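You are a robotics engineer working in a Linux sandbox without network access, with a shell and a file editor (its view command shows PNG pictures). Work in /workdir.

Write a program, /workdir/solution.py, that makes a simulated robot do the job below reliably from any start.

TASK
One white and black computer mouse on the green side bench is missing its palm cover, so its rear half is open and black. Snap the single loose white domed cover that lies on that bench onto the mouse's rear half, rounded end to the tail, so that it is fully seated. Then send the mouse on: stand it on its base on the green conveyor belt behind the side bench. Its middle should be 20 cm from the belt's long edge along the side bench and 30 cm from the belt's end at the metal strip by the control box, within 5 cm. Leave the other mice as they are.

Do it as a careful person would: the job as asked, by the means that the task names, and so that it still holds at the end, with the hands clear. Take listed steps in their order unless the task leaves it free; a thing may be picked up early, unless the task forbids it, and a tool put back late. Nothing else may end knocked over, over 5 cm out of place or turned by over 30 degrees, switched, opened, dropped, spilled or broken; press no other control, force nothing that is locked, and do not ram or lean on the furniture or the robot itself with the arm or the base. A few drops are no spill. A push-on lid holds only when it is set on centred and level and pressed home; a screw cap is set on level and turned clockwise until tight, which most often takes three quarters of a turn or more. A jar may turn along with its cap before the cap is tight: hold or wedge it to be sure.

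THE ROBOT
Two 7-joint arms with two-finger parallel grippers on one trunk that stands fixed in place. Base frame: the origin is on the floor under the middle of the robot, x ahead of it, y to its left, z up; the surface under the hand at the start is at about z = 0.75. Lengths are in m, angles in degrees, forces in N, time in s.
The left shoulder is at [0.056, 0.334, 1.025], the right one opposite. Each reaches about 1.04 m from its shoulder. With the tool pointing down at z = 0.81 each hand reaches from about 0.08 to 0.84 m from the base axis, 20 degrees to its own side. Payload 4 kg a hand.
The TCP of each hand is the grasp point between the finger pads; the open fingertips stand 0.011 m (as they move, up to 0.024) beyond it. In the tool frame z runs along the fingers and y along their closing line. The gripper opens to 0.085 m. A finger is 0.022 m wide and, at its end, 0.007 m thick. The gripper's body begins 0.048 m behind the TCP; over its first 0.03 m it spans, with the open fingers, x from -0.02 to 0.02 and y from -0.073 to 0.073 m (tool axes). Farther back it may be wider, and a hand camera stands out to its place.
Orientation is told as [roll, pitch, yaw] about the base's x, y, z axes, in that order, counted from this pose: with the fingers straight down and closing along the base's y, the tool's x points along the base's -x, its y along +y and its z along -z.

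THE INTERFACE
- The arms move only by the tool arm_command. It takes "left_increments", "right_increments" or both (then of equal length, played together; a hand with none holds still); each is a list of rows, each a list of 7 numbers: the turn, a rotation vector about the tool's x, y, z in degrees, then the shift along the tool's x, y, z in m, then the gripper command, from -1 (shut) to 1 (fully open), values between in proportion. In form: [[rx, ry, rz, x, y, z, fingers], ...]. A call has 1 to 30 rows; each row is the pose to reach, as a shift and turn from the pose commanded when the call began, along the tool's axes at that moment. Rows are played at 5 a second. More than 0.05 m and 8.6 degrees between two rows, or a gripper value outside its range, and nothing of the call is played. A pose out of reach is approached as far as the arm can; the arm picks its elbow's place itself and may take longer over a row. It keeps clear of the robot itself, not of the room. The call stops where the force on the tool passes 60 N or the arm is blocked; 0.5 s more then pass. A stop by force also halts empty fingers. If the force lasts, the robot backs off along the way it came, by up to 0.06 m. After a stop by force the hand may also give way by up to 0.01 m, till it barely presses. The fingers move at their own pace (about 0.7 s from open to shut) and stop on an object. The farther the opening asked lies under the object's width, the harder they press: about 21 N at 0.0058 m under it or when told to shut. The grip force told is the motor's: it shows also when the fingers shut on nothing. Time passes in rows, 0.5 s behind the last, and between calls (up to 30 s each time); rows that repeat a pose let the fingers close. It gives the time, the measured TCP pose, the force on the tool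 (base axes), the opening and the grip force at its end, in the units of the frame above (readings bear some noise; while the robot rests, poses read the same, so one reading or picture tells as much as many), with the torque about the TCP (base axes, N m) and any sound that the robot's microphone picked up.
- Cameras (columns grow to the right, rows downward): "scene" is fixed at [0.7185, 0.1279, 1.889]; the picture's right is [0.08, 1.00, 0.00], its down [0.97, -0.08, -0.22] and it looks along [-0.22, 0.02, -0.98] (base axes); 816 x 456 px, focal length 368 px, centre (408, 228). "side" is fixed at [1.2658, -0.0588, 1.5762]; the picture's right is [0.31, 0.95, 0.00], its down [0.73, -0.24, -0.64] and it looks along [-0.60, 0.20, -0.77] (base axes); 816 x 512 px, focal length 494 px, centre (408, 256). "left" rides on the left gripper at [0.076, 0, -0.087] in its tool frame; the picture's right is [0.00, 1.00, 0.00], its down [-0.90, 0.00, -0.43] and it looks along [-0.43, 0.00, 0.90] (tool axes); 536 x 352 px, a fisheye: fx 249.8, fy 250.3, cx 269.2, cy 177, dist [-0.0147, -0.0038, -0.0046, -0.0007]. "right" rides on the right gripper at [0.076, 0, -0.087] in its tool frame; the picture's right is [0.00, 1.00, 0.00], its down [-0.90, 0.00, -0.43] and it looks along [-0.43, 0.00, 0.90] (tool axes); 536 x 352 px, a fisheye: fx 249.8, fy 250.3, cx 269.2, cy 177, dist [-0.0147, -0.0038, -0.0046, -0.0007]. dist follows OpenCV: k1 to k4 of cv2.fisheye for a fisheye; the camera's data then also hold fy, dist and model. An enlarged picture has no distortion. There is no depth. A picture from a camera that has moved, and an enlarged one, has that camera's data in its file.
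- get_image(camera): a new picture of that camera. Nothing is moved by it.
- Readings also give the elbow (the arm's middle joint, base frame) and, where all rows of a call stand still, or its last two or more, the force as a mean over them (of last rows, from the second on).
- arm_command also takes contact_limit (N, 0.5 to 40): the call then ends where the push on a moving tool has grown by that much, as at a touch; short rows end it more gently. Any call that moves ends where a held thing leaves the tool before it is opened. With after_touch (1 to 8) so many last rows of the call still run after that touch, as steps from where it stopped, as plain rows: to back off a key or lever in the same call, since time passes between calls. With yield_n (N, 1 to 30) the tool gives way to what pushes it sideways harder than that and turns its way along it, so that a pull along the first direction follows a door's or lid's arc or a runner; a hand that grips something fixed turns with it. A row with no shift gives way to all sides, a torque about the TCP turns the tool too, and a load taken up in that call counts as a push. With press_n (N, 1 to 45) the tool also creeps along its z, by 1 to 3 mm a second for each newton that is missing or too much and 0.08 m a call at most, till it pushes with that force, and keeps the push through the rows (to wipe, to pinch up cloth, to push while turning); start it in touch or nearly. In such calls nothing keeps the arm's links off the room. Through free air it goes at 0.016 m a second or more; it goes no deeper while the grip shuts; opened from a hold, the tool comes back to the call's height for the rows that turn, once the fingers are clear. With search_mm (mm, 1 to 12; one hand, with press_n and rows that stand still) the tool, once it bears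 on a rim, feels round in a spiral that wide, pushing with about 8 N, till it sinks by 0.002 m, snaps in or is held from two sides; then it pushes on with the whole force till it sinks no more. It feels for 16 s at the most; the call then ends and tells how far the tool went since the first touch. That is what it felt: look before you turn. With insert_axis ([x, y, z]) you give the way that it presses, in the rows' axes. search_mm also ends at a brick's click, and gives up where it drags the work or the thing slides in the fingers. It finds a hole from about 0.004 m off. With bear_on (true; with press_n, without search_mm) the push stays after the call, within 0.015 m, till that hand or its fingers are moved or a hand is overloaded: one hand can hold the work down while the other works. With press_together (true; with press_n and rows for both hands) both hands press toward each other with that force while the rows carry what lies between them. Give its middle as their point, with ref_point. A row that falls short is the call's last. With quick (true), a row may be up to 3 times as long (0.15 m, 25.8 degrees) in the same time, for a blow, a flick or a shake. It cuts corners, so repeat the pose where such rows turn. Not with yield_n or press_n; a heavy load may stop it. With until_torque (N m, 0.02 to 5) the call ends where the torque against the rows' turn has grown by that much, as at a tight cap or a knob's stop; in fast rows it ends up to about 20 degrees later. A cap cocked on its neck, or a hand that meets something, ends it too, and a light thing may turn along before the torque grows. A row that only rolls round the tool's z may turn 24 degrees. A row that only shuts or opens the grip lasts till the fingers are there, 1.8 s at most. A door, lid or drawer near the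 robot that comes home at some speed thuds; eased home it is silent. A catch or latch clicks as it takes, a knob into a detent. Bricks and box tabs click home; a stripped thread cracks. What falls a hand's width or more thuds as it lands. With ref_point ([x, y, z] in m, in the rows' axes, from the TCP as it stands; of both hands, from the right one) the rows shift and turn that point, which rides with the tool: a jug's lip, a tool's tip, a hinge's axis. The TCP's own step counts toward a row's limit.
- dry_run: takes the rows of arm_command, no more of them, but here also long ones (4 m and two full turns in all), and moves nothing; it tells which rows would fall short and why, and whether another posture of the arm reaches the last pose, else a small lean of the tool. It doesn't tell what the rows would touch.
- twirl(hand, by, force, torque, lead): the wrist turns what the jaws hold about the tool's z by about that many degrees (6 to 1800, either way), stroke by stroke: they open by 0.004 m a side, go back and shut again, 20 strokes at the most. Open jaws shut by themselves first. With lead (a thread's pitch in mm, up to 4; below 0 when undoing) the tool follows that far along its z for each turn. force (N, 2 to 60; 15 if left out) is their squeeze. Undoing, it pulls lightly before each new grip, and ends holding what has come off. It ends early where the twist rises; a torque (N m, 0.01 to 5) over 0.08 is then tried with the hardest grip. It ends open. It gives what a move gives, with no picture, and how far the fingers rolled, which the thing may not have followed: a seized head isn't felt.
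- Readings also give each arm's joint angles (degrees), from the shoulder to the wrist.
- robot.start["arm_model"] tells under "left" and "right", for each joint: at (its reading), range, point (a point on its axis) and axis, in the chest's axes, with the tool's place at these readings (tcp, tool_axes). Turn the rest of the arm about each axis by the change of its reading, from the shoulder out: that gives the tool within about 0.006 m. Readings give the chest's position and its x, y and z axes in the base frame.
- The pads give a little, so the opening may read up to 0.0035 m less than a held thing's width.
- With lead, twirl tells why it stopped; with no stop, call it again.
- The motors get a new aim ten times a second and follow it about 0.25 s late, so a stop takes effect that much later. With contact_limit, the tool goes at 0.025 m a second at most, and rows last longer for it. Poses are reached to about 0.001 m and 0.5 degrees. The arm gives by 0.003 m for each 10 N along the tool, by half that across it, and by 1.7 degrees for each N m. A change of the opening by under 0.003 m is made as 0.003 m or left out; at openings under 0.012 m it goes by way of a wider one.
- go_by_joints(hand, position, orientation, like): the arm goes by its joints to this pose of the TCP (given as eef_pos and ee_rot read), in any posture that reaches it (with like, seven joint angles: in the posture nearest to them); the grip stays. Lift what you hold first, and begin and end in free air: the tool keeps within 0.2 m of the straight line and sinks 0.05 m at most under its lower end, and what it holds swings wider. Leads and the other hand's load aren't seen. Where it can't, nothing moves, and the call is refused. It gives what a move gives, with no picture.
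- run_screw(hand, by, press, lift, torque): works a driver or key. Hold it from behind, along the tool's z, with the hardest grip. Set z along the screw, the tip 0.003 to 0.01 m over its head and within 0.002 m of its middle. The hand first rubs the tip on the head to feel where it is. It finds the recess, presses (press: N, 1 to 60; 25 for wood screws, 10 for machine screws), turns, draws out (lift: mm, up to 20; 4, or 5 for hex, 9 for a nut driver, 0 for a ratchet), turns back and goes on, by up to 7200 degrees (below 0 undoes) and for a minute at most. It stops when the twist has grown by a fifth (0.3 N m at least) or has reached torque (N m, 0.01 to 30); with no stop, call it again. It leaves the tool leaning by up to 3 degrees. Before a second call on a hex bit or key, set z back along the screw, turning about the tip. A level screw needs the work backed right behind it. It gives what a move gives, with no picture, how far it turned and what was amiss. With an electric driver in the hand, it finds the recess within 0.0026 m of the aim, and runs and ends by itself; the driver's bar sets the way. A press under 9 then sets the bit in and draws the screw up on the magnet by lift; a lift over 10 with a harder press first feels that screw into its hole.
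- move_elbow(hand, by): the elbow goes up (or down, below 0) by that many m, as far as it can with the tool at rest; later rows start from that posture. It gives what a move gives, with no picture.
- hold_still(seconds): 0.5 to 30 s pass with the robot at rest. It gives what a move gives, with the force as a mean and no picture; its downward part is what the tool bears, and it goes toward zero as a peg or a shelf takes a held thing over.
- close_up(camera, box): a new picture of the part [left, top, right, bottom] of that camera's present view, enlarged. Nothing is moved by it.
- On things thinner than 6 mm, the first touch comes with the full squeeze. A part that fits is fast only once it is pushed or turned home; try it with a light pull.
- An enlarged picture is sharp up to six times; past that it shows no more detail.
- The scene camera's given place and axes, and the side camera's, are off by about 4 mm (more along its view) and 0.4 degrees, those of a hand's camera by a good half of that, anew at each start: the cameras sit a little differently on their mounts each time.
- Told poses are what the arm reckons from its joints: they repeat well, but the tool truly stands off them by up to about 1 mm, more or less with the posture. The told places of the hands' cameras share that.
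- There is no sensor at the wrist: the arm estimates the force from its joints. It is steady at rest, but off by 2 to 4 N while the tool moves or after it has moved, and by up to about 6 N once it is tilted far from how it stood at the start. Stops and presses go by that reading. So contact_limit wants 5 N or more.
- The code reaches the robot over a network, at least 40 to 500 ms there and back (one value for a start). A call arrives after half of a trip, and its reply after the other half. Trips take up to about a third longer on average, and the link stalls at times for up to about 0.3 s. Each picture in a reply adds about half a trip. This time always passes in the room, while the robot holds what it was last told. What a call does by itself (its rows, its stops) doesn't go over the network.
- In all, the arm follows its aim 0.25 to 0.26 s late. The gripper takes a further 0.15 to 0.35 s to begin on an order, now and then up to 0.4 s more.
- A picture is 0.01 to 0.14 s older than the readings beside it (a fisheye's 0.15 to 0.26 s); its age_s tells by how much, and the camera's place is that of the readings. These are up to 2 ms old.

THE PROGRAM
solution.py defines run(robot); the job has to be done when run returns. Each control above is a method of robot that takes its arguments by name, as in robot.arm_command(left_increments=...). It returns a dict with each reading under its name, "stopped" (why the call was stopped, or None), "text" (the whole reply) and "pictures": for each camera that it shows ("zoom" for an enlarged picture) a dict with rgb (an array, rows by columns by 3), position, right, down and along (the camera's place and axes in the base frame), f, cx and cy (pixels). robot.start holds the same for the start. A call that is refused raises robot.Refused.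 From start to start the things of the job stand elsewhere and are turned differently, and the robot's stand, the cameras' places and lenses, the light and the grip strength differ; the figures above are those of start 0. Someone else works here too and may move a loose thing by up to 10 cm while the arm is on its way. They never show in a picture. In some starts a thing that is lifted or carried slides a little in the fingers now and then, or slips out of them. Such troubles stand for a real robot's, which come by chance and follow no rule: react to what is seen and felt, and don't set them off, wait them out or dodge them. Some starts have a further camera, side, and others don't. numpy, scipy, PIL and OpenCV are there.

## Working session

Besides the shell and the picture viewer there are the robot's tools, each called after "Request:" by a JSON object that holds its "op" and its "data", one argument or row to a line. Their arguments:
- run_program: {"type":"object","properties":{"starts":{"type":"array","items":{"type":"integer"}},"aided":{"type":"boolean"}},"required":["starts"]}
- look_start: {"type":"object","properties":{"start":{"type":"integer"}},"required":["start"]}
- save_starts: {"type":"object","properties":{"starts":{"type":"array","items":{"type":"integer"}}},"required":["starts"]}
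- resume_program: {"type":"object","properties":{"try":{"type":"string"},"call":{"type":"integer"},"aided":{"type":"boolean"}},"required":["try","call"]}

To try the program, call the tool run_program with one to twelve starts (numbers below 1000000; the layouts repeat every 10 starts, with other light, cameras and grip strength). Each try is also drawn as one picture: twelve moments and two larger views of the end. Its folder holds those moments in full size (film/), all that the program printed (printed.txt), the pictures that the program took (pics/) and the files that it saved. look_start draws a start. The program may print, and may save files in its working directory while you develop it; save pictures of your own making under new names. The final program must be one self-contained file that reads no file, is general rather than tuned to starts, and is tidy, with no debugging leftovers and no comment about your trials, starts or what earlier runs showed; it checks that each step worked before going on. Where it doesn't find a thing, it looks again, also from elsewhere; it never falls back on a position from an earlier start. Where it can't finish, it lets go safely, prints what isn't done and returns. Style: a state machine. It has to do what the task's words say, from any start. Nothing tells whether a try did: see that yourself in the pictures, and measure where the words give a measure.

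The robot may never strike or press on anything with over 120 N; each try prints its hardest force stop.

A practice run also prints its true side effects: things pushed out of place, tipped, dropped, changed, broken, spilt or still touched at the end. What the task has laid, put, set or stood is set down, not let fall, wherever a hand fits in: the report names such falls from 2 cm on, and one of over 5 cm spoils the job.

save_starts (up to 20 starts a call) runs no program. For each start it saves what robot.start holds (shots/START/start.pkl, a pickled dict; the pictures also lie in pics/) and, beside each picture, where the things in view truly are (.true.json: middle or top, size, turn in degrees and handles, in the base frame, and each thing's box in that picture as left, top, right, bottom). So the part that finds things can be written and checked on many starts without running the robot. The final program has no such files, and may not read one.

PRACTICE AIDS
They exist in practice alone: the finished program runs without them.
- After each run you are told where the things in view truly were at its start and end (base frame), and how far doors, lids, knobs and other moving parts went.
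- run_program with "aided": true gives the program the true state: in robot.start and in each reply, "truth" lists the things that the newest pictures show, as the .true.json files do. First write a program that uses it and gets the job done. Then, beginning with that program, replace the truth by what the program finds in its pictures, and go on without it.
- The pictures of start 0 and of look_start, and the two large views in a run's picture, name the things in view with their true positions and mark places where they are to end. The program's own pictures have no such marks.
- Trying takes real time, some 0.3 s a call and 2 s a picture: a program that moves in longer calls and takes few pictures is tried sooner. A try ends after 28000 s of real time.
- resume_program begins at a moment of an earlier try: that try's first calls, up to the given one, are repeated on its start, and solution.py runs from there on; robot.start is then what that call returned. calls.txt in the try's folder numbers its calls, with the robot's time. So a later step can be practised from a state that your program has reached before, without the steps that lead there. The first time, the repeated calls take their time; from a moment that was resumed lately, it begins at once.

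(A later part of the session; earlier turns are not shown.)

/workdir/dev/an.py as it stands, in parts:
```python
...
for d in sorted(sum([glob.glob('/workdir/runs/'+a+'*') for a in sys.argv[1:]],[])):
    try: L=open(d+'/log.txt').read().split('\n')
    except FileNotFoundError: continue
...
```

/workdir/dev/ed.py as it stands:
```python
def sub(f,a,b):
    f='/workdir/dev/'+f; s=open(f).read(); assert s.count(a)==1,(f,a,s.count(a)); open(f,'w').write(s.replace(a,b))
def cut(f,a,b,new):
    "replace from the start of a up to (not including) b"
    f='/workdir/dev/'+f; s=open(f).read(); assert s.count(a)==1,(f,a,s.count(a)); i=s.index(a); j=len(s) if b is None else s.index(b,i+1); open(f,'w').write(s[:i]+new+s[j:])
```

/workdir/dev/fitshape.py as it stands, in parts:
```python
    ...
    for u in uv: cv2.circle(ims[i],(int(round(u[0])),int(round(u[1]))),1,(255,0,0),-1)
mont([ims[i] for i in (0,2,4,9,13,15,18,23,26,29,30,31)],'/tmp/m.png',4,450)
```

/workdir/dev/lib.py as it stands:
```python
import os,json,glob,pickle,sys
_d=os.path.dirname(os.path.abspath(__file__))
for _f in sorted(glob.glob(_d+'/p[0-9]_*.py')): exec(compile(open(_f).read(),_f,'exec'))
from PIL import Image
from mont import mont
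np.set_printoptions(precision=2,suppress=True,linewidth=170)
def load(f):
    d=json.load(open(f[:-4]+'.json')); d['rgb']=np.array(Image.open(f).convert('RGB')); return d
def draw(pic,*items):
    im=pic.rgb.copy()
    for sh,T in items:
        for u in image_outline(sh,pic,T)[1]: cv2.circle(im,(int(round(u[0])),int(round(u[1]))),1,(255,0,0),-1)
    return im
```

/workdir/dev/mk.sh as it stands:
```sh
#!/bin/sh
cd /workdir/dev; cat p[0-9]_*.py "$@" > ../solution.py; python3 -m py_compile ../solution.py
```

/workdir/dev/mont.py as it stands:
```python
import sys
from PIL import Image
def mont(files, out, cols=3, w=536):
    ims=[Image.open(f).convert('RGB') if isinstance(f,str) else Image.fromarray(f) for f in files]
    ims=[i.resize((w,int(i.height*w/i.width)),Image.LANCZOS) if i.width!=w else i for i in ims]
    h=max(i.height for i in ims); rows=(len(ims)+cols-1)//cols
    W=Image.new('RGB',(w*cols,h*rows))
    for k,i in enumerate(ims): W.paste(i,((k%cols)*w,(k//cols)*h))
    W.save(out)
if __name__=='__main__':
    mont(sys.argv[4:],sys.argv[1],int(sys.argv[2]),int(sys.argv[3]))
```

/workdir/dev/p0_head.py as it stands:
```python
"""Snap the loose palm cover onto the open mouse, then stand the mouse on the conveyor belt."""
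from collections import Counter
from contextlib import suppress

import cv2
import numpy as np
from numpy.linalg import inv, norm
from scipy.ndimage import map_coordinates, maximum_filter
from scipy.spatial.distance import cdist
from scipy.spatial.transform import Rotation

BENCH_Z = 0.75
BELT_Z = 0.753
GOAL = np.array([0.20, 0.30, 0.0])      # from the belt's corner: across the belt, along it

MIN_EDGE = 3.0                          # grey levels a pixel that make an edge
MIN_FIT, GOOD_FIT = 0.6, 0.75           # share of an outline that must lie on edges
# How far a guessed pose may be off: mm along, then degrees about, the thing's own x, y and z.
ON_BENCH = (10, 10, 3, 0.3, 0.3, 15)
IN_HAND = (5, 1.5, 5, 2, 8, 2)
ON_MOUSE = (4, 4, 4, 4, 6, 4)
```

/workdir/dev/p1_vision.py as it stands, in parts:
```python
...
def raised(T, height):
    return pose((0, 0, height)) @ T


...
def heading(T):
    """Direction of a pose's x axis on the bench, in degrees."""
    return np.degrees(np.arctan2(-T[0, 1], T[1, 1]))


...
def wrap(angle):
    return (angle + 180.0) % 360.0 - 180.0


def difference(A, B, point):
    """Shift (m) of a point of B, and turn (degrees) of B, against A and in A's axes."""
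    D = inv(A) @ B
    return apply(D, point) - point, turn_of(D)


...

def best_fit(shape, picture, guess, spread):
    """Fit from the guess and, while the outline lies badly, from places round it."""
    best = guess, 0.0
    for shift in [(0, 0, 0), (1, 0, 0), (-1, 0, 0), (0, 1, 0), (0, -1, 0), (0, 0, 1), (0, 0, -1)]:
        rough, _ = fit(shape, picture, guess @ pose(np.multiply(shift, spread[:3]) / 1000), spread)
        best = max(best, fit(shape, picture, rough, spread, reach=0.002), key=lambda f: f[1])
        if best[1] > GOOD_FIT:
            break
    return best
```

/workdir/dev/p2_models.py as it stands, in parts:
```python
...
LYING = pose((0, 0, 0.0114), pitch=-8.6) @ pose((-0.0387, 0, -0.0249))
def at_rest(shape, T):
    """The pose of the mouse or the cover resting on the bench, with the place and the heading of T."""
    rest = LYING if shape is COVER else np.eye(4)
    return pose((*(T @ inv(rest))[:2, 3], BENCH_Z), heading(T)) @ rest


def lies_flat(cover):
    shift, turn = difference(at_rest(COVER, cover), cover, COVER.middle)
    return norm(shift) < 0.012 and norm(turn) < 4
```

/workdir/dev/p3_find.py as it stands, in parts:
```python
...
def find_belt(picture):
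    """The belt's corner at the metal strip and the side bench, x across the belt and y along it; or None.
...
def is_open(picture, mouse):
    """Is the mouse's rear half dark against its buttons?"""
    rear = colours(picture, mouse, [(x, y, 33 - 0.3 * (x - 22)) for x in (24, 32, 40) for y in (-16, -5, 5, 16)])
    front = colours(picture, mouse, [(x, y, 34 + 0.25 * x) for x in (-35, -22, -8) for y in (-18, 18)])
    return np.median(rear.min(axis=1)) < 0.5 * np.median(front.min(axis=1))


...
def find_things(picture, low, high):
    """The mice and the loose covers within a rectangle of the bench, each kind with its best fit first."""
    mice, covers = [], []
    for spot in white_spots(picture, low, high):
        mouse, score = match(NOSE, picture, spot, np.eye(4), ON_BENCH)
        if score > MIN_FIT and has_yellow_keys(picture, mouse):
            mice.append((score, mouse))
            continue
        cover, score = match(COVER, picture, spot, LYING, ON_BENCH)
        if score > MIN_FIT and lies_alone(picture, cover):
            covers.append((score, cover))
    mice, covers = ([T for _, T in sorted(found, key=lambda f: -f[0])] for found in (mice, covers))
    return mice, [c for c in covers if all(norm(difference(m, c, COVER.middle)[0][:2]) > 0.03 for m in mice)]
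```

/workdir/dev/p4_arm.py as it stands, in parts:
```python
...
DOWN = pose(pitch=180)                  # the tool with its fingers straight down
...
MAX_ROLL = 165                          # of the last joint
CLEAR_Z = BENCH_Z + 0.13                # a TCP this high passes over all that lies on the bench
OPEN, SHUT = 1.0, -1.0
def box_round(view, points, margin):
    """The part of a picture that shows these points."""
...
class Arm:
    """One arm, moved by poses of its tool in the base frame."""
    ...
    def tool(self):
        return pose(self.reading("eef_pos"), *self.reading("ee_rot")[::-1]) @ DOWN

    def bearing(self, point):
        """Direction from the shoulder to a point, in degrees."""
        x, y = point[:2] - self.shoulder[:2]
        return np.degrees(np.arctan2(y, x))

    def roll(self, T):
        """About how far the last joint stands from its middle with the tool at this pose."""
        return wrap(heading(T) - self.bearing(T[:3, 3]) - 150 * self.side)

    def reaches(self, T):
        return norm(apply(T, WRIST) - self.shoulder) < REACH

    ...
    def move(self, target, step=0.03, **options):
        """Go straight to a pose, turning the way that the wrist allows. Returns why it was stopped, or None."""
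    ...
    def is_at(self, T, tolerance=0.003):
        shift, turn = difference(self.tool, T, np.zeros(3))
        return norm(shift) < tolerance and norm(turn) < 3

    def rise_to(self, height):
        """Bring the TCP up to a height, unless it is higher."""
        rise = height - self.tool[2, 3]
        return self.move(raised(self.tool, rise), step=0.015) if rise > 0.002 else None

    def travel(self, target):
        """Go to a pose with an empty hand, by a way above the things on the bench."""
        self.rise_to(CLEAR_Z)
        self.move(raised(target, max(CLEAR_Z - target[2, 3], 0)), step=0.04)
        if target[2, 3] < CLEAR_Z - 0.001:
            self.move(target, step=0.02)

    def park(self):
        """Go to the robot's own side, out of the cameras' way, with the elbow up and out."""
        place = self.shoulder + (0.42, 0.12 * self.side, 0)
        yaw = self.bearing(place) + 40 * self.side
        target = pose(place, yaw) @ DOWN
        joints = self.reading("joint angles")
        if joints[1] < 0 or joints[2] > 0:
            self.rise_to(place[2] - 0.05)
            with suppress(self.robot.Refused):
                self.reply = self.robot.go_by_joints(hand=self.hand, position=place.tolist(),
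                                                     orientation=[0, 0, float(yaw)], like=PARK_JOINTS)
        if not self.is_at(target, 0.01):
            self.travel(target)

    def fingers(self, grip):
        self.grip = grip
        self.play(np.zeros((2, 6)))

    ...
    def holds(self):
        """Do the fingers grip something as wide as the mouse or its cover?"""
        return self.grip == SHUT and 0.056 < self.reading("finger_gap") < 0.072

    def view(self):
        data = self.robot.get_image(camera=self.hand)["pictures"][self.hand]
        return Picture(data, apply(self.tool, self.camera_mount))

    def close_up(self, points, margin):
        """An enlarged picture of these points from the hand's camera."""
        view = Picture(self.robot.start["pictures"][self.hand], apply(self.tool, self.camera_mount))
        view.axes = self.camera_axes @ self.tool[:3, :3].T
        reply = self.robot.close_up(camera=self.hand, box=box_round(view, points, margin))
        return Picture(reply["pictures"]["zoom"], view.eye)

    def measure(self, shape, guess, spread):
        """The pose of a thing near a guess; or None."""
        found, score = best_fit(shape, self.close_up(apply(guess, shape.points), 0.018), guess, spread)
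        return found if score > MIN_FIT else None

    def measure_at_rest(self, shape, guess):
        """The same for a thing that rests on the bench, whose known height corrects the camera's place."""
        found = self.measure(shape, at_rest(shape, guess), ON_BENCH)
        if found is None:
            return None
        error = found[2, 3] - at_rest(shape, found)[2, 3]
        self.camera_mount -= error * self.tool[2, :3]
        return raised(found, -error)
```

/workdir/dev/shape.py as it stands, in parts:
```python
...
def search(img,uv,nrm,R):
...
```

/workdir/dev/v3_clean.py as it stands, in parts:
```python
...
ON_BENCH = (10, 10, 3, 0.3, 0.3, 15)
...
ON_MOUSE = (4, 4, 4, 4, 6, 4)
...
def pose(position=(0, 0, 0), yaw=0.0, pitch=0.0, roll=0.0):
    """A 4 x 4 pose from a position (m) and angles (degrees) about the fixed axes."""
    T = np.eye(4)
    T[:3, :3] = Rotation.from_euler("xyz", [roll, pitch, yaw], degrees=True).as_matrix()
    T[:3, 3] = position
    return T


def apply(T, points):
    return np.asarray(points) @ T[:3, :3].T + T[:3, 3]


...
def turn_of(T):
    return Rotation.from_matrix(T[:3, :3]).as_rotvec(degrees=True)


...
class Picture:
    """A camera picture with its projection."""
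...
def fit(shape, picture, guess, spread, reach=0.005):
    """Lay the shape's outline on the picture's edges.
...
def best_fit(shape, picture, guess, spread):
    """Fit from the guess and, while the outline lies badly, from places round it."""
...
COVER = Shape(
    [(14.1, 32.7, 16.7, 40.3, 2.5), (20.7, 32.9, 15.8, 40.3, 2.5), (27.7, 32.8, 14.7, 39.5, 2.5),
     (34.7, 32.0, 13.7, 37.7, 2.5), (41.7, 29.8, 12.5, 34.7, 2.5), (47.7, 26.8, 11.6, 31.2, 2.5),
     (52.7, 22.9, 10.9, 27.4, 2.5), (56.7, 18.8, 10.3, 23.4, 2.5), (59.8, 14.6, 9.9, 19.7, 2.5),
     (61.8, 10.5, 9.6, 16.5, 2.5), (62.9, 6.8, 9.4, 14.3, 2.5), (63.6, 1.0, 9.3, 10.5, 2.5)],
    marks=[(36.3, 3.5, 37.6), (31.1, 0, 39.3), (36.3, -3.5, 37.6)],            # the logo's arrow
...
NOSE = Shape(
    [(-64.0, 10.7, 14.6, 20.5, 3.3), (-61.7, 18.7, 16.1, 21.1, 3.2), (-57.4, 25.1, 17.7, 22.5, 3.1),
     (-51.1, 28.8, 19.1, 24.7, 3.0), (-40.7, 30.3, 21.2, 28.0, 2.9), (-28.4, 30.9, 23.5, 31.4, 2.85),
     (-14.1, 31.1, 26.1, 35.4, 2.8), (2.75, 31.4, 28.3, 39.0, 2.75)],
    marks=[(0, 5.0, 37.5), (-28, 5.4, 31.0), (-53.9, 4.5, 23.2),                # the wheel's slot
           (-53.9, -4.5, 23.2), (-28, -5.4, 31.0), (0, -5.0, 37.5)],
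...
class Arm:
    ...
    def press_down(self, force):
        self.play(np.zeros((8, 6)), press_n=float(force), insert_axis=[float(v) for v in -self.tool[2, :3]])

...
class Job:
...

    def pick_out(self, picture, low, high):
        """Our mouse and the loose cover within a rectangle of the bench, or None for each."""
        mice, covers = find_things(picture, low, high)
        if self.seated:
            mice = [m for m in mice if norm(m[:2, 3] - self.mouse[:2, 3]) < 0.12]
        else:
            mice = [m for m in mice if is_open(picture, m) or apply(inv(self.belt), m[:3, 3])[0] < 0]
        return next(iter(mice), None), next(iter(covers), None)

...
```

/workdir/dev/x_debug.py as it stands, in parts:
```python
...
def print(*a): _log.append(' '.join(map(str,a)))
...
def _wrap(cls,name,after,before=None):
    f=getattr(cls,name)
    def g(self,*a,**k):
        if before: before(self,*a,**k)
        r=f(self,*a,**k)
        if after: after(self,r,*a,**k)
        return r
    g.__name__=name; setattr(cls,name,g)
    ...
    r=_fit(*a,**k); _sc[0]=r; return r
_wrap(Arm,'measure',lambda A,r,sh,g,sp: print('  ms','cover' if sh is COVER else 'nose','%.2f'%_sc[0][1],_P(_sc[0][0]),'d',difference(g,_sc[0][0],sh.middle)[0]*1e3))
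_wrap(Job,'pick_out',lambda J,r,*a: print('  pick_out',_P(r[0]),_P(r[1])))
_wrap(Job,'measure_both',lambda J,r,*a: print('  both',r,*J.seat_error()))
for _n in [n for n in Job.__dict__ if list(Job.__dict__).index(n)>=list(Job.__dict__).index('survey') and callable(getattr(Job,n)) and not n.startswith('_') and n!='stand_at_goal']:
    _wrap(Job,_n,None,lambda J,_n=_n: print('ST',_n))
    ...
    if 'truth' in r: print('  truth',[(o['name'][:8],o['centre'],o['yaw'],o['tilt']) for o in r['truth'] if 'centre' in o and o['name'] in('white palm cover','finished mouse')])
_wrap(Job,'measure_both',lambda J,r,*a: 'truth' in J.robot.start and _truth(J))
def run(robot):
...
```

```bash
cd /workdir/dev; cat > /tmp/t1.py <<'E'
import sys,time; sys.path.insert(0,'/workdir/dev')
from lib import *
import re
ims=[]
for s in (108,18,23,27,29,21,25):
    d=f'/workdir/runs/018_start{s}'
    f=sorted(glob.glob(d+'/pics/*zoom.png'))[-1]; pic=Picture(load(f))
    L=[l for l in open(d+'/log.txt') if 'ms nose' in l or 'pick_out' in l]
    l=L[-1]; v=np.array(re.search(r'\[([^\]]*)\]',l)[1].replace('|',' ').split(),float)
    m,sc=best_fit(NOSE,pic,pose(v[:3]/1000,v[5]),ON_BENCH)
    t=time.time(); res=[]
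    mid=pose(COVER.middle)
    for x,z,p in ((0,0,0),(12,-2,10),(24,-5,10),(36,-9,0)):
      for y in (0,-10,10):
        for yaw in (0,-18,18):
            g=m@mid@pose((x/1000,y/1000,z/1000),yaw,p)@inv(mid)
            r,_=fit(COVER,pic,g,(8,8,4,8,8,12)); r,q=fit(COVER,pic,r,ON_MOUSE,reach=.002); res.append((q,r))
    res.sort(key=lambda r:-r[0]); q,r=res[0]
    print(s,'%.2f'%sc,'best %.2f'%q,'n>.7',sum(a>.7 for a,_ in res),'t %.1f'%(time.time()-t),apply(inv(m)@r,COVER.middle)*1e3-[0,0,19],turn_of(inv(m)@r))
    ims.append(draw(pic,(COVER,r)))
mont(ims[:6],'/tmp/m.png',3,330)
E
python3 /tmp/t1.py; cat /workdir/runs/018_start108/printed.txt | head
```

```text
108 0.91 best 0.84 n>.7 10 t 0.3 [47.1   5.69  0.06] [-9.23  2.25  2.2 ]
18 0.52 best 0.90 n>.7 15 t 0.5 [65.18  7.06 -1.67] [-7.34 -1.57  0.37]
23 0.92 best 0.85 n>.7 6 t 0.4 [48.25 -1.73  0.04] [10.3   2.32  9.89]
27 0.86 best 0.89 n>.7 10 t 0.4 [54.45 -2.18  0.27] [ -9.15   0.5  -13.62]
29 0.88 best 0.89 n>.7 9 t 0.3 [38.68  0.37  7.38] [ 0.07 -0.72 -0.87]
21 0.86 best 0.93 n>.7 7 t 0.3 [38.62 -0.32  7.04] [ 0.01 -0.17  0.31]
25 0.92 best 0.94 n>.7 9 t 0.3 [38.65  0.13  7.04] [-0.08 -0.28 -0.32]
drop 0.9 0.034 (array([49.7,  0.9, 15.2]), np.float64(3.0), 10)
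Done: the cover is seated and the mouse stands on the belt.
survey pickC
```

View /workdir/runs/019_start201/film.png

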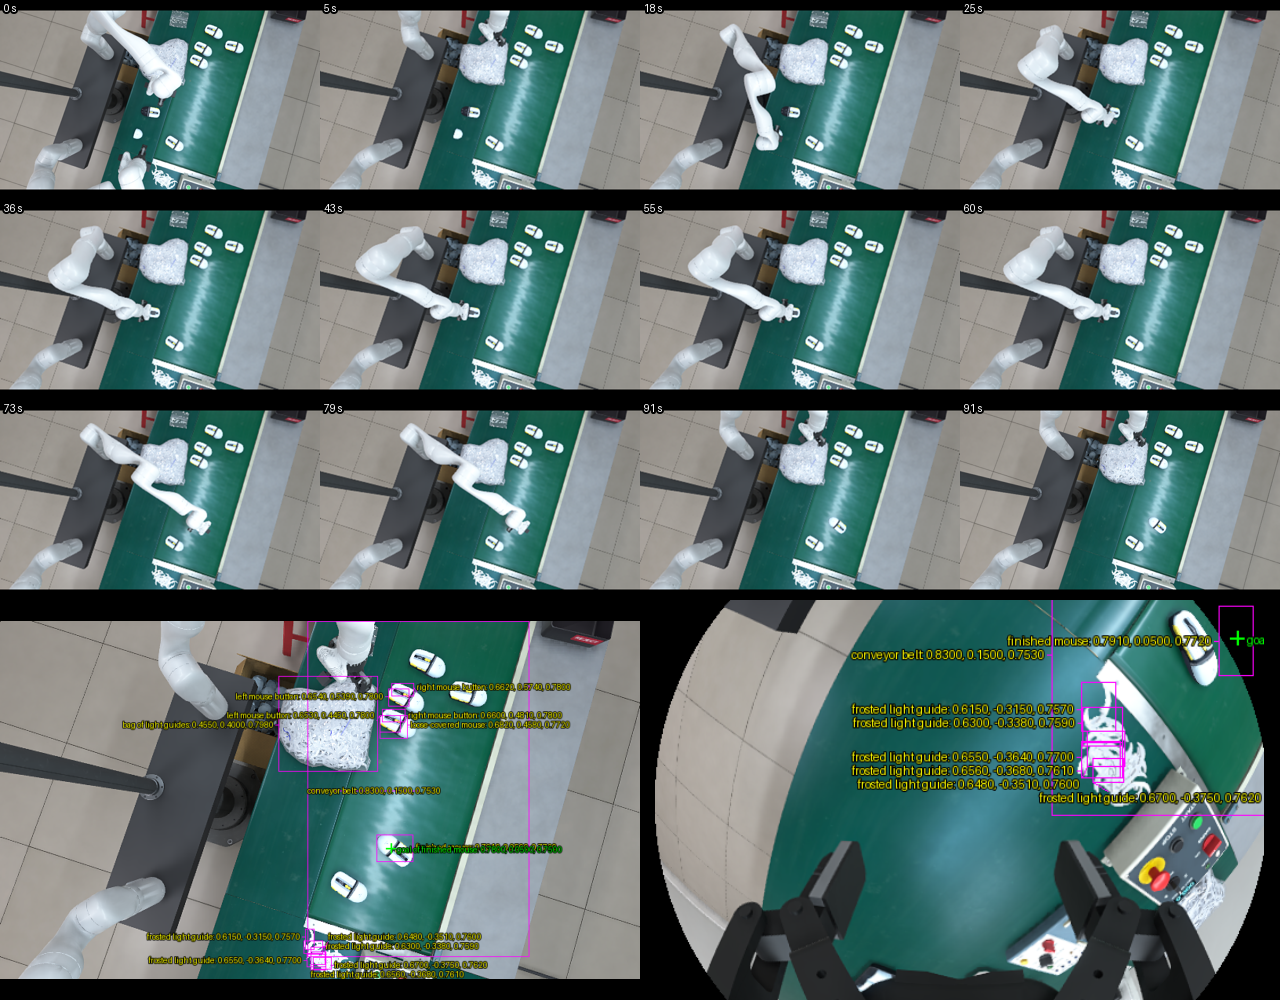

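```bash
cd /workdir/dev; cat > /tmp/e1.py <<'E'
import sys; sys.path.insert(0,'/workdir/dev')
from ed import *
sub('p0_head.py','ON_MOUSE = (4, 4, 4, 4, 6, 4)\n','ON_MOUSE = (4, 4, 4, 4, 6, 4)\nASKEW = (8, 8, 4, 8, 8, 12)\n\n\n')
cut('p1_vision.py','\n\n\ndef best_fit',None,'''

def best_fit(shape, picture, guesses, spread):
    """Fit from the guesses and, while the outline lies badly, from places round them."""
    fits = []
    for shift in [(0, 0, 0), (1, 0, 0), (-1, 0, 0), (0, 1, 0), (0, -1, 0), (0, 0, 1), (0, 0, -1)]:
        for guess in guesses:
            rough, _ = fit(shape, picture, guess @ pose(np.multiply(shift, spread[:3]) / 1000), spread)
            fits.append(fit(shape, picture, rough, spread, reach=0.002))
        best = max(fits, key=lambda f: f[1])
        if best[1] > GOOD_FIT:
            break
    return best

''')
cut('p2_models.py','def lies_flat',None,'''def lies_flat(cover):
    shift, turn = difference(at_rest(COVER, cover), cover, COVER.middle)
    return norm(shift) < 0.012 and norm(turn) < 4


def askew_on(mouse):
    """Poses in which a cover that has missed its catches may lie on the mouse."""
    about = pose(COVER.middle)
    return [mouse @ about @ pose((x, y, -0.2 * x), yaw) @ inv(about)
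            for x in (0, 0.012, 0.024, 0.036) for y in (0, -0.01, 0.01) for yaw in (0, -18, 18)]

''')
sub('p3_find.py','mice.append((score, mouse))','mice.append((score, at_rest(NOSE, mouse)))')
sub('p3_find.py','covers.append((score, cover))','covers.append((score, at_rest(COVER, cover)))')
cut('p4_arm.py','    def travel','    def park','''    def travel(self, target):
        """Go to a pose: straight if it is near, else by a way above the things on the bench."""
        if norm(self.tool[:2, 3] - target[:2, 3]) > 0.04 or abs(wrap(heading(target) - heading(self.tool))) > 25:
            self.rise_to(CLEAR_Z)
            self.move(raised(target, max(CLEAR_Z - target[2, 3], 0)), step=0.04)
        if not self.is_at(target, 0.0015):
            self.move(target, step=0.02)

''')
cut('p4_arm.py','    def measure(self','    def measure_at_rest','''    def measure(self, shape, guesses, spread):
        """The pose of a thing near one of the guesses; or None."""
        picture = self.close_up(np.concatenate([apply(guess, shape.points) for guess in guesses]), 0.018)
        found, score = best_fit(shape, picture, guesses, spread)
        return found if score > MIN_FIT else None

''')
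sub('p4_arm.py','self.measure(shape, at_rest(shape, guess), ON_BENCH)','self.measure(shape, [at_rest(shape, guess)], ON_BENCH)')
sub('p4_arm.py','''    def reaches(self, T):
''','''    def can_turn_to(self, T):
        return abs(self.roll(T)) < MAX_ROLL

    def reaches(self, T):
''')
E
python3 /tmp/e1.py
cat > p5_job.py <<'E'


# ----------------------------------------------------------------------- job

FINGERTIP = 0.017                       # beyond the TCP, when the fingers span a mouse
SHUT_FINGERTIP = 0.024
# The tool in the cover's frame: across its widest part, with the fingertips down at its rim.
COVER_GRASP = inv(LYING) @ pose((-0.012, 0, FINGERTIP + 0.0006)) @ DOWN
# The tool in the mouse's frame, with the shut fingertips flat on the cover.
PRESS_POSE = pose((0.031, 0, 0.0387), pitch=14) @ DOWN @ pose((0, 0, -SHUT_FINGERTIP))
PRESS_FORCES = (30, 40)                 # N, at the first press and at the second
COVER_LIFT, MOUSE_LIFT = 0.046, 0.022
BENCH_LINE = -0.13                      # the middle of the side bench, across from the belt's edge
MAX_VISITS = 8


def mouse_grasp(lean, toward_tail):
    """The tool in the mouse's frame, gripping behind the thumb buttons and leaning away from its camera."""
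    tip = (0.016 if toward_tail else 0.027, 0, 0.006 + 0.011 * np.sin(np.radians(lean)))
    return pose(tip, 0 if toward_tail else 180, lean) @ DOWN @ pose((0, 0, -FINGERTIP))


class GiveUp(Exception):
    pass


class Job:
    """The state machine: each state does one step, checks it and returns the next state."""

    def __init__(self, robot):
        self.robot = robot
        self.arms = Arm(robot, "left"), Arm(robot, "right")
        self.arm = self.arms[0]         # the one at work; the other is parked
        self.belt = self.mouse = self.cover = None
        self.held = None                # the carried thing in the tool's frame
        self.presses = 0
        self.seated = False
        self.visits = Counter()

    def run(self):
        state = self.locate_belt
        try:
            while state:
                self.visits[state.__name__] += 1
                if self.visits[state.__name__] > MAX_VISITS:
                    raise GiveUp(f"the step '{state.__name__}' keeps failing")
                state = state()
        except (GiveUp, self.robot.Refused) as reason:
            self.let_go()
            undone = "the mouse is not in its place on the belt"
            print(f"Not done: {undone if self.seated else 'the cover is not seated and ' + undone} ({reason}).")
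        else:
            print("Done: the cover is seated and the mouse stands on the belt.")

    # Looking

    @property
    def goal(self):
        return apply(self.belt, GOAL)

    def from_corner(self, T):
        """How far a thing is from the belt's corner: across the belt, and along it."""
        return apply(inv(self.belt), T[:3, 3])[:2]

    def fixed_cameras(self):
        return [camera for camera in ("side", "scene") if camera in self.robot.start["pictures"]]

    def overviews(self):
        """Pictures of all that lies ahead: from the fixed cameras, then from the raised hand."""
        for camera in self.fixed_cameras():
            yield Picture(self.robot.get_image(camera=camera)["pictures"][camera])
        for y in (0.1, -0.05):
            self.arm.travel(pose((0.52, y, BENCH_Z + 0.33)) @ DOWN)
            yield self.arm.view()

    def search_area(self):
        """Two corners of the rectangle to search: the side bench, later the belt up to the goal as well."""
        corners = apply(self.belt, [(x, y, 0) for x in (-0.3, 0.3 if self.seated else 0.1) for y in (-0.1, 0.5)])
        return corners[:, :2].min(axis=0), corners[:, :2].max(axis=0)

    def views(self):
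        """Pictures of the search area: from the fixed cameras, then from the hand at several places."""
        low, high = self.search_area()
        corners = [(x, y, BENCH_Z) for x in (low[0], high[0]) for y in (low[1], high[1])]
        for camera in self.fixed_cameras():
            box = box_round(Picture(self.robot.start["pictures"][camera]), corners, 0.06)
            yield Picture(self.robot.close_up(camera=camera, box=box)["pictures"]["zoom"])
        for turn in (90, 170):
            for along in (0.3, 0.1):
                place = apply(self.belt, (BENCH_LINE, along, 0.2))
                self.arm.travel(pose(place, self.arm.bearing(place) + turn * self.arm.side) @ DOWN)
                yield self.arm.view()

    def pick_out(self, picture, low, high):
        """Our mouse and the loose cover within a rectangle of the bench, or None for each."""
        mice, covers = find_things(picture, low, high)
        if self.seated:
            mice = [m for m in mice if norm(m[:2, 3] - self.mouse[:2, 3]) < 0.12]
        else:
            mice = [m for m in mice if is_open(picture, m) or self.from_corner(m)[0] < 0]
        return next(iter(mice), None), next(iter(covers), None)

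    def look_closely(self, shape, last):
        """The mouse or the cover by the hand's camera, at its last place or near it; or None."""
        if shape is COVER and not lies_flat(last):
            return self.arm.measure(COVER, [last], ON_MOUSE)
        found = self.arm.measure_at_rest(shape, last)
        if found is None:
            middle = apply(last, shape.middle)[:2]
            mouse, cover = self.pick_out(self.arm.view(), middle - 0.14, middle + 0.14)
            found = mouse if shape is NOSE else cover
        return found

    def seat_error(self):
        """How far the cover is from its seat: mm and degrees in the mouse's axes."""
        shift, turn = difference(self.mouse, self.cover, COVER.middle)
        return shift * 1000, turn

    def sits_in_line(self, spread):
        """Does the cover sit square on its catches? Both are seen from one place, so that errors cancel."""
        mouse = self.arm.measure_at_rest(NOSE, self.mouse)
        if mouse is None:
            return False
        self.mouse, self.cover = mouse, self.arm.measure(COVER, [mouse @ inv(self.mouse) @ self.cover], spread)
        if self.cover is None:
            return False
        shift, turn = self.seat_error()
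        return abs(shift[0]) < 1.8 and abs(shift[1]) < 1.2 and shift[2] < 3.5 and norm(turn) < 5

    # Handling

    def use(self, arm):
        if arm is not self.arm:
            self.arm.park()
            self.arm = arm

    def use_arm_for(self, *covers):
        """Work with the hand whose wrist turns best to these poses of the cover, the first above all."""
        def strain(arm):
            rolls = [abs(arm.roll(cover @ COVER_GRASP)) for cover in covers]
            return rolls[0] > MAX_ROLL, max(rolls) - (20 if arm is self.arm else 0)

        self.use(min(self.arms, key=strain))

    def take(self, shape, thing, grasp):
        """Close in on a thing, looking again on the way, and grip it. Returns whether it is held."""
        arm = self.arm
        arm.travel(raised(thing @ grasp, CLEAR_Z - (thing @ grasp)[2, 3]))
        for _ in range(4):
            thing = self.look_closely(shape, thing)
            if thing is None:
                return False
            above = thing @ grasp @ pose((0, 0, -0.04))
            if arm.is_at(above, 0.005):
                break
            arm.travel(above)
        else:
            return False
        arm.move(above)
        arm.move(thing @ grasp, step=0.004, contact_limit=8)
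        if arm.is_at(thing @ grasp):
            arm.fingers(SHUT)
        self.held = inv(arm.tool) @ thing
        return self.still_holds()

    def still_holds(self):
        """Is the thing in the hand? If not, the hand opens and draws back."""
        if not self.arm.holds():
            self.back_off()
        return self.arm.holds()

    def back_off(self, distance=0.045):
        """Open the fingers and draw them back."""
        self.arm.fingers(OPEN)
        self.arm.move(self.arm.tool @ pose((0, 0, -distance)), step=0.01)

    def lower(self, height=BENCH_Z + FINGERTIP):
        """Lower what is held until it touches, to a little under this height of the TCP at the most."""
        target = raised(self.arm.tool, height - self.arm.tool[2, 3])
        self.arm.move(raised(target, 0.008), step=0.005, contact_limit=8)
        self.arm.move(raised(target, -0.008), step=0.001, contact_limit=6)

    def let_go(self):
        """Set down what is held and take the hand away."""
        try:
            if self.arm.holds():
                self.lower()
            self.back_off()
            self.arm.park()
        except self.robot.Refused as reason:
            print(f"The hand could not be taken away: {reason}")

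    # States

    def locate_belt(self):
        """Find the belt's corner, from which the goal is measured."""
        for arm in self.arms:
            arm.park()
        for picture in self.overviews():
            self.belt = find_belt(picture)
            if self.belt is not None:
                return self.survey
        return self.locate_belt

    def survey(self):
        """Find the mouse and, unless it is in the hand or home, the cover."""
        carrying = self.arm.holds()
        if not carrying:
            self.arm.park()
        mouse = cover = None
        for picture in self.views():
            seen = self.pick_out(picture, *self.search_area())
            mouse, cover = (new if old is None else old for old, new in zip((mouse, cover), seen))
            if mouse is not None and (carrying or self.seated or cover is not None):
                break
        if mouse is None:
            return self.survey
        self.mouse, self.cover = mouse, cover
        if carrying:
            return self.align_cover
        if self.seated:
            return self.pick_mouse
        return self.inspect if cover is None else self.pick_cover

    def pick_cover(self):
        """Take the cover from the bench."""
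        self.use_arm_for(self.cover, self.mouse)
        if not self.take(COVER, self.cover, COVER_GRASP):
            return self.survey
        self.arm.move(raised(self.arm.tool, COVER_LIFT), step=0.012)
        return self.align_cover

    def align_cover(self):
        """Bring the cover over its seat and lower it in stages, measuring both before each."""
        arm = self.arm
        for height in (0.034, 0.03, 0.018, 0.018, 0.018, 0.018):
            target = raised(self.mouse @ inv(self.held), height)
            if not arm.can_turn_to(target) or target[2, 2] > -np.cos(np.radians(30)):
                break
            arm.move(target, step=0.02)
            if not self.still_holds():
                return self.inspect
            self.cover = arm.measure(COVER, [arm.tool @ self.held], IN_HAND)
            if self.cover is None:
                break
            self.held = inv(arm.tool) @ self.cover
            mouse = arm.measure_at_rest(NOSE, self.mouse)
            if mouse is None:
                return self.survey
            self.mouse = mouse
            shift, turn = self.seat_error()
            if height < 0.02 and norm(shift[:2]) < 1.0 and norm(turn) < 2:
                return self.set_cover
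        return self.lay_cover_aside
E
echo
```

```text
(no output)
```

```bash
cd /workdir/dev; cat > /tmp/e2.py <<'E'
import sys; sys.path.insert(0,'/workdir/dev')
from ed import *
f='p5_job.py'
sub(f,'COVER_LIFT, MOUSE_LIFT = 0.046, 0.022\n','''CARRY_Z = BENCH_Z + 0.066               # of the TCP: the cover in the hand passes over the mouse
MOUSE_LIFT = 0.022
''')
sub(f,'''        self.presses = 0
        self.seated = False
''','''        self.presses = 0
        self.caught = False             # the cover's catches were heard, or held a pull
        self.seated = False
''')
sub(f,'''        return abs(shift[0]) < 1.8 and abs(shift[1]) < 1.2 and shift[2] < 3.5 and norm(turn) < 5
''','''        return np.all(np.abs([*shift, norm(turn)]) < np.multiply(IN_LINE, 2 if self.caught else 1))
''')
sub(f,'PRESS_FORCES =','IN_LINE = (1.8, 1.2, 3.5, 5)            # the cover on its catches: mm along x, y and z, then degrees\nPRESS_FORCES =')
cut(f,'    def pick_cover',None,'''    def pick_cover(self):
        """Grip the cover that lies on the bench."""
        self.use_arm_for(self.cover, self.mouse)
        return self.align_cover if self.take(COVER, self.cover, COVER_GRASP) else self.survey

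    def align_cover(self):
        """Bring the cover over its seat and, measuring both each time, closely above it."""
        arm = self.arm
        self.presses, self.caught, arm.heard_snap = 0, False, False
        for count in range(8):
            seat = self.mouse @ inv(self.held)
            if not arm.can_turn_to(seat) or seat[2, 2] > -np.cos(np.radians(30)):
                break
            near = count > 0 and norm(seat[:2, 3] - arm.tool[:2, 3]) < 0.005
            target = raised(seat, 0.018 if near else CARRY_Z - seat[2, 3])
            arm.rise_to(target[2, 3])
            arm.move(target, step=0.02)
            if not self.still_holds():
                return self.inspect
            self.cover = arm.measure(COVER, [arm.tool @ self.held], IN_HAND)
            if self.cover is None:
                break
            self.held = inv(arm.tool) @ self.cover
            mouse = self.look_closely(NOSE, self.mouse)
            if mouse is None:
                return self.survey
            self.mouse = mouse
            shift, turn = self.seat_error()
            if near and norm(shift[:2]) < 1.0 and norm(turn) < 2:
                return self.set_cover
        return self.lay_cover_aside

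    def lay_cover_aside(self):
        """Lay the cover on the bench beside the mouse, so that it can be gripped anew."""
        along = self.from_corner(self.mouse)[1]
        place = apply(self.belt, (BENCH_LINE, along + (0.14 if along < 0.25 else -0.14), 0))
        self.arm.rise_to(CARRY_Z)
        self.arm.move(pose((*place[:2], CARRY_Z)) @ DOWN, step=0.02)
        if self.still_holds():
            self.lower()
            self.back_off()
        return self.survey

    def set_cover(self):
        """Set the cover on its catches and let go of it."""
        arm = self.arm
        seat = self.mouse @ inv(self.held)
        arm.move(raised(seat, 0.008), step=0.003)
        arm.move(raised(seat, -0.003), step=0.001, contact_limit=6)
        self.cover = arm.tool @ self.held
        if arm.holds() and not self.sits_in_line(IN_HAND):
            return self.align_cover
        self.back_off()
        return self.inspect

    def inspect(self):
        """See whether the cover lies on the mouse, and whether it is home."""
        view = raised(self.mouse @ COVER_GRASP, 0.045)
        if not self.arm.can_turn_to(view):
            self.use_arm_for(self.mouse)
        self.arm.travel(view)
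        self.cover = self.mouse
        if not self.sits_in_line(ON_MOUSE):
            return self.seek_cover
        pressed_in_full = self.presses == len(PRESS_FORCES)
        flush = self.presses > 0 and self.seat_error()[0][2] < 1.0
        self.seated = self.caught and (flush or pressed_in_full)
        if self.seated:
            return self.pick_mouse
        return self.pull_cover if pressed_in_full else self.press_cover

    def press_cover(self):
        """Press the cover home with the shut fingertips."""
        arm = self.arm
        target = self.mouse @ PRESS_POSE
        arm.move(raised(target, 0.025))
        arm.fingers(SHUT)
        arm.move(raised(target, 0.008), step=0.005)
        if arm.move(raised(target, -0.007), step=0.001, contact_limit=6):
            arm.press_down(PRESS_FORCES[self.presses])
            self.presses += 1
        self.caught |= arm.heard_snap
        arm.move(raised(target, 0.02), step=0.005)
        arm.fingers(OPEN)
        return self.inspect

    def seek_cover(self):
        """Look for the cover lying askew on the mouse."""
        self.cover = self.arm.measure(COVER, askew_on(self.mouse), ASKEW)
        return self.survey if self.cover is None else self.pull_cover

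    def pull_cover(self):
        """Take the cover off the mouse; if the mouse comes along, set it down again."""
        arm = self.arm
        if not self.take(COVER, self.cover, COVER_GRASP):
            return self.survey
        height = arm.tool[2, 3]
        arm.move(raised(arm.tool, 0.008), step=0.002)
        mouse = arm.measure(NOSE, [raised(self.mouse, 0.004)], ON_MOUSE)
        if mouse is None or mouse[2, 3] < self.mouse[2, 3] + 0.003:
            return self.align_cover
        self.caught = self.presses > 0
        self.lower(height)
        self.back_off()
        return self.inspect

    def stand_at_goal(self, arm, grasp):
        """The mouse's pose at the goal in which the gripping hand leans toward its shoulder."""
        return pose(self.goal, arm.bearing(self.goal) + 180 - heading(grasp))

    def pick_mouse(self):
        """Grip the mouse, with the hand leaning as far as the reach to the goal needs."""
        arm = min(self.arms, key=lambda a: norm(self.goal - a.shoulder))
        toward_tail = abs(arm.roll(self.mouse)) < 90
        grasps = [mouse_grasp(lean, toward_tail) for lean in range(0, 41, 2)]
        grasp = next((g for g in grasps if arm.reaches(self.stand_at_goal(arm, g) @ g)), grasps[-1])
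        self.use(arm)
        return self.place_mouse if self.take(NOSE, self.mouse, grasp) else self.survey

    def place_mouse(self):
        """Carry the mouse low, along the bench and then across the belt, and set it down at the goal."""
        arm = self.arm
        start, stand = arm.tool @ self.held, self.stand_at_goal(arm, inv(self.held))
        corner = pose(apply(self.belt, (self.from_corner(start)[0], GOAL[1], 0)), heading(stand))
        for way_point, step in ((start, 0.008), (corner, 0.02), (stand, 0.02)):
            arm.move(raised(way_point @ inv(self.held), MOUSE_LIFT), step=step)
            self.mouse = arm.tool @ self.held
            if not self.still_holds():
                return self.survey
        self.lower((stand @ inv(self.held))[2, 3])
        self.back_off(0.06)
        return self.check_mouse

    def check_mouse(self):
        """See that the mouse stands at the goal, and take the hand away."""
        mouse = self.look_closely(NOSE, self.mouse)
        if mouse is None:
            return self.survey
        self.mouse = mouse
        if norm(mouse[:2, 3] - self.goal[:2]) > 0.025:
            return self.pick_mouse
        self.arm.park()
        return None


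def run(robot):
    Job(robot).run()
''')
f='x_debug.py'
sub(f,"difference(g,_sc[0][0],sh.middle)","difference(g[0],_sc[0][0],sh.middle)")
sub(f,"_wrap(Job,'measure_both',lambda J,r,*a: print('  both',r,*J.seat_error()))","_wrap(Job,'sits_in_line',lambda J,r,*a: print('  both',r,*(J.seat_error() if J.cover is not None else ())))")
sub(f,"_wrap(Job,'measure_both',lambda J,r,*a: 'truth'","_wrap(Job,'sits_in_line',lambda J,r,*a: 'truth'")
sub(f,"index('survey')","index('locate_belt')")
E
python3 /tmp/e2.py; ./mk.sh x_debug.py; cat t_find.py; tail -3 ../runs/018_start{108,18,23,27,29,24}/calls.txt | grep -v '^$' | awk '{print}' | cut -c1-60 | paste - - - - 
```

```text
from lib import *
import time
from multiprocessing import Pool
def truth(i):
    T={}
    for j in range(i%10,40,10):
        for f in glob.glob(f'../shots/{j}/pics/*.true.json'):
            for o in json.load(open(f))['things']:
                p=o.get('centre',o.get('top'))
                if o['name']=='conveyor belt' or p[0]<0.6: T[o['name']]=(np.array(p),o.get('yaw'))
    return T
def one(i):
    s=pickle.load(open(f'../shots/{i}/start.pkl','rb')); T=truth(i); out=f'{i:2d}'
    for c in ('scene','side','left','right'):
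        if c not in s['pictures']: continue
        pic=Picture(s['pictures'][c]); t0=time.time()
        out+=f' |{c[:2]} '
        if c in('scene','side'):
            b=find_belt(pic)
            out+= 'B%.2f '%find_belt.best+('--- ' if b is None else '%3.0f,%3.0f '%tuple((apply(b,[.2,.3,0])-T['conveyor belt'][0]+[.05,.1,0])[:2]*1e3))
        find_things.log.clear(); mice,cov=find_things(pic,(0.3,-0.35),(0.72,0.35))
        for k,P,sc in find_things.log:
            if k=='m':
                rb=rear_brightness(pic,P)
                if not rb<0.5: continue
                e=np.linalg.norm(P[:2,3]-T['finished mouse'][0][:2])*1e3; a=wrap(heading(P)-90-T['finished mouse'][1])
            else:
                if not any(P is q for q in cov): continue
                e=np.linalg.norm(apply(P,COVER.middle)[:2]-T['white palm cover'][0][:2])*1e3; a=wrap(heading(P))
            out+=(f'{k}{sc*100:.0f} ' if e<12 and abs(a)<12 else f'{k.upper()}{sc*100:.0f}!({e:.0f},{a:.0f}) ')
    return out
if __name__=='__main__':
    t=time.time()
    with Pool(2) as p: print('\n'.join(p.map(one,range(40))))
    print(time.time()-t)tail: option used in invalid context -- 3
```

Request:
{"op": "resume_program", "data": {
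  "try": "018_start108",
  "call": 20
}}

```text
start 108: the program ran to its end; ended at 157 s after 79 calls; force stops 0; side effects: none; picture: runs/020_start108/film.png
truly, at the start (base frame, m): finished mouse middle [0.484, 0.095, 0.769], turned 157.0 degrees; conveyor belt top [0.83, 0.2, 0.753], turned -90.0 degrees; left mouse button middle [0.478, 0.126, 0.777], turned to -0.0 degrees (shut 0.0, open 1.0); scroll wheel middle [0.498, 0.126, 0.774], turned to -0.0 degrees (shut 0.0, open 360.0); white palm cover middle [0.44, -0.08, 0.762], turned -90.0 degrees; yellow speed button middle [0.488, 0.103, 0.784], slid to -0.0 (shut 0.0, open 0.001); yellow thumb button middle [0.461, 0.118, 0.772], slid to -0.0 (shut 0.0, open 0.001); right mouse button middle [0.511, 0.112, 0.777], turned to -0.0 degrees (shut 0.0, open 1.0); bag of light guides middle [0.455, 0.451, 0.798], turned -90.0 degrees; frosted light guide middle [0.48, 0.085, 0.778], turned 156.0 degrees; left mouse button middle [0.658, -0.074, 0.78], turned to -0.0 degrees (shut 0.0, open 1.0); scroll wheel middle [0.655, -0.054, 0.777], turned to -0.0 degrees (shut 0.0, open 360.0); yellow speed button middle [0.679, -0.061, 0.787], slid to -0.0 (shut 0.0, open 0.001); right mouse button middle [0.668, -0.039, 0.78], turned to -0.0 degrees (shut 0.0, open 1.0); frosted light guide middle [0.615, -0.265, 0.757], turned -81.0 degrees; frosted light guide middle [0.699, -0.066, 0.781], turned -105.0 degrees
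truly, at the end (base frame, m): finished mouse middle [0.784, 0.1, 0.772], turned -107.0 degrees; conveyor belt top [0.83, 0.2, 0.753], turned -90.0 degrees; bag of light guides middle [0.455, 0.451, 0.798], turned -90.0 degrees; left mouse button middle [0.653, 0.495, 0.78], turned to -0.0 degrees (shut 0.0, open 1.0); scroll wheel middle [0.648, 0.515, 0.777], turned to -0.0 degrees (shut 0.0, open 360.0); yellow speed button middle [0.673, 0.51, 0.787], slid to -0.0 (shut 0.0, open 0.001); right mouse button middle [0.66, 0.531, 0.78], turned to -0.0 degrees (shut 0.0, open 1.0); frosted light guide middle [0.693, 0.506, 0.781], turned -101.0 degrees; loose-covered mouse middle [0.682, 0.508, 0.772], turned -101.0 degrees; left mouse button middle [0.653, 0.589, 0.78], turned to -0.0 degrees (shut 0.0, open 1.0); scroll wheel middle [0.65, 0.609, 0.777], turned to -0.0 degrees (shut 0.0, open 360.0); yellow speed button middle [0.674, 0.603, 0.787], slid to -0.0 (shut 0.0, open 0.001); frosted light guide middle [0.655, -0.314, 0.77], turned -179.0 degrees; white palm cover middle [0.72, 0.501, 0.777], turned -101.0 degrees; frosted light guide middle [0.656, -0.318, 0.761], turned -111.0 degrees; frosted light guide middle [0.63, -0.288, 0.759], turned 0.0 degrees
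truly, parts that move: left mouse button turns from 0 (shut) to 1 (open) degrees: -0 at the start, -0 to -0 on the way, -0 at the end; scroll wheel turns from 0 (shut) to 360 (open) degrees: -0 at the start, -0 to -0 on the way, -0 at the end; yellow speed button slides from 0 (shut) to 1 (open) mm: -0 at the start, -0 to -0 on the way, -0 at the end; yellow thumb button slides from 0 (shut) to 1 (open) mm: -0 at the start, -0 to -0 on the way, -0 at the end; right mouse button turns from 0 (shut) to 1 (open) degrees: -0 at the start, -0 to -0 on the way, -0 at the end; left mouse button turns from 0 (shut) to 1 (open) degrees: -0 at the start, -0 to -0 on the way, -0 at the end; scroll wheel turns from 0 (shut) to 360 (open) degrees: -0 at the start, -0 to -0 on the way, -0 at the end; right mouse button turns from 0 (shut) to 1 (open) degrees: -0 at the start, -0 to -0 on the way, -0 at the end
Done: the cover is seated and the mouse stands on the belt.
locate_belt survey inspect seekC pullC alignC setC inspect pressC inspect pickM placeM checkM
```

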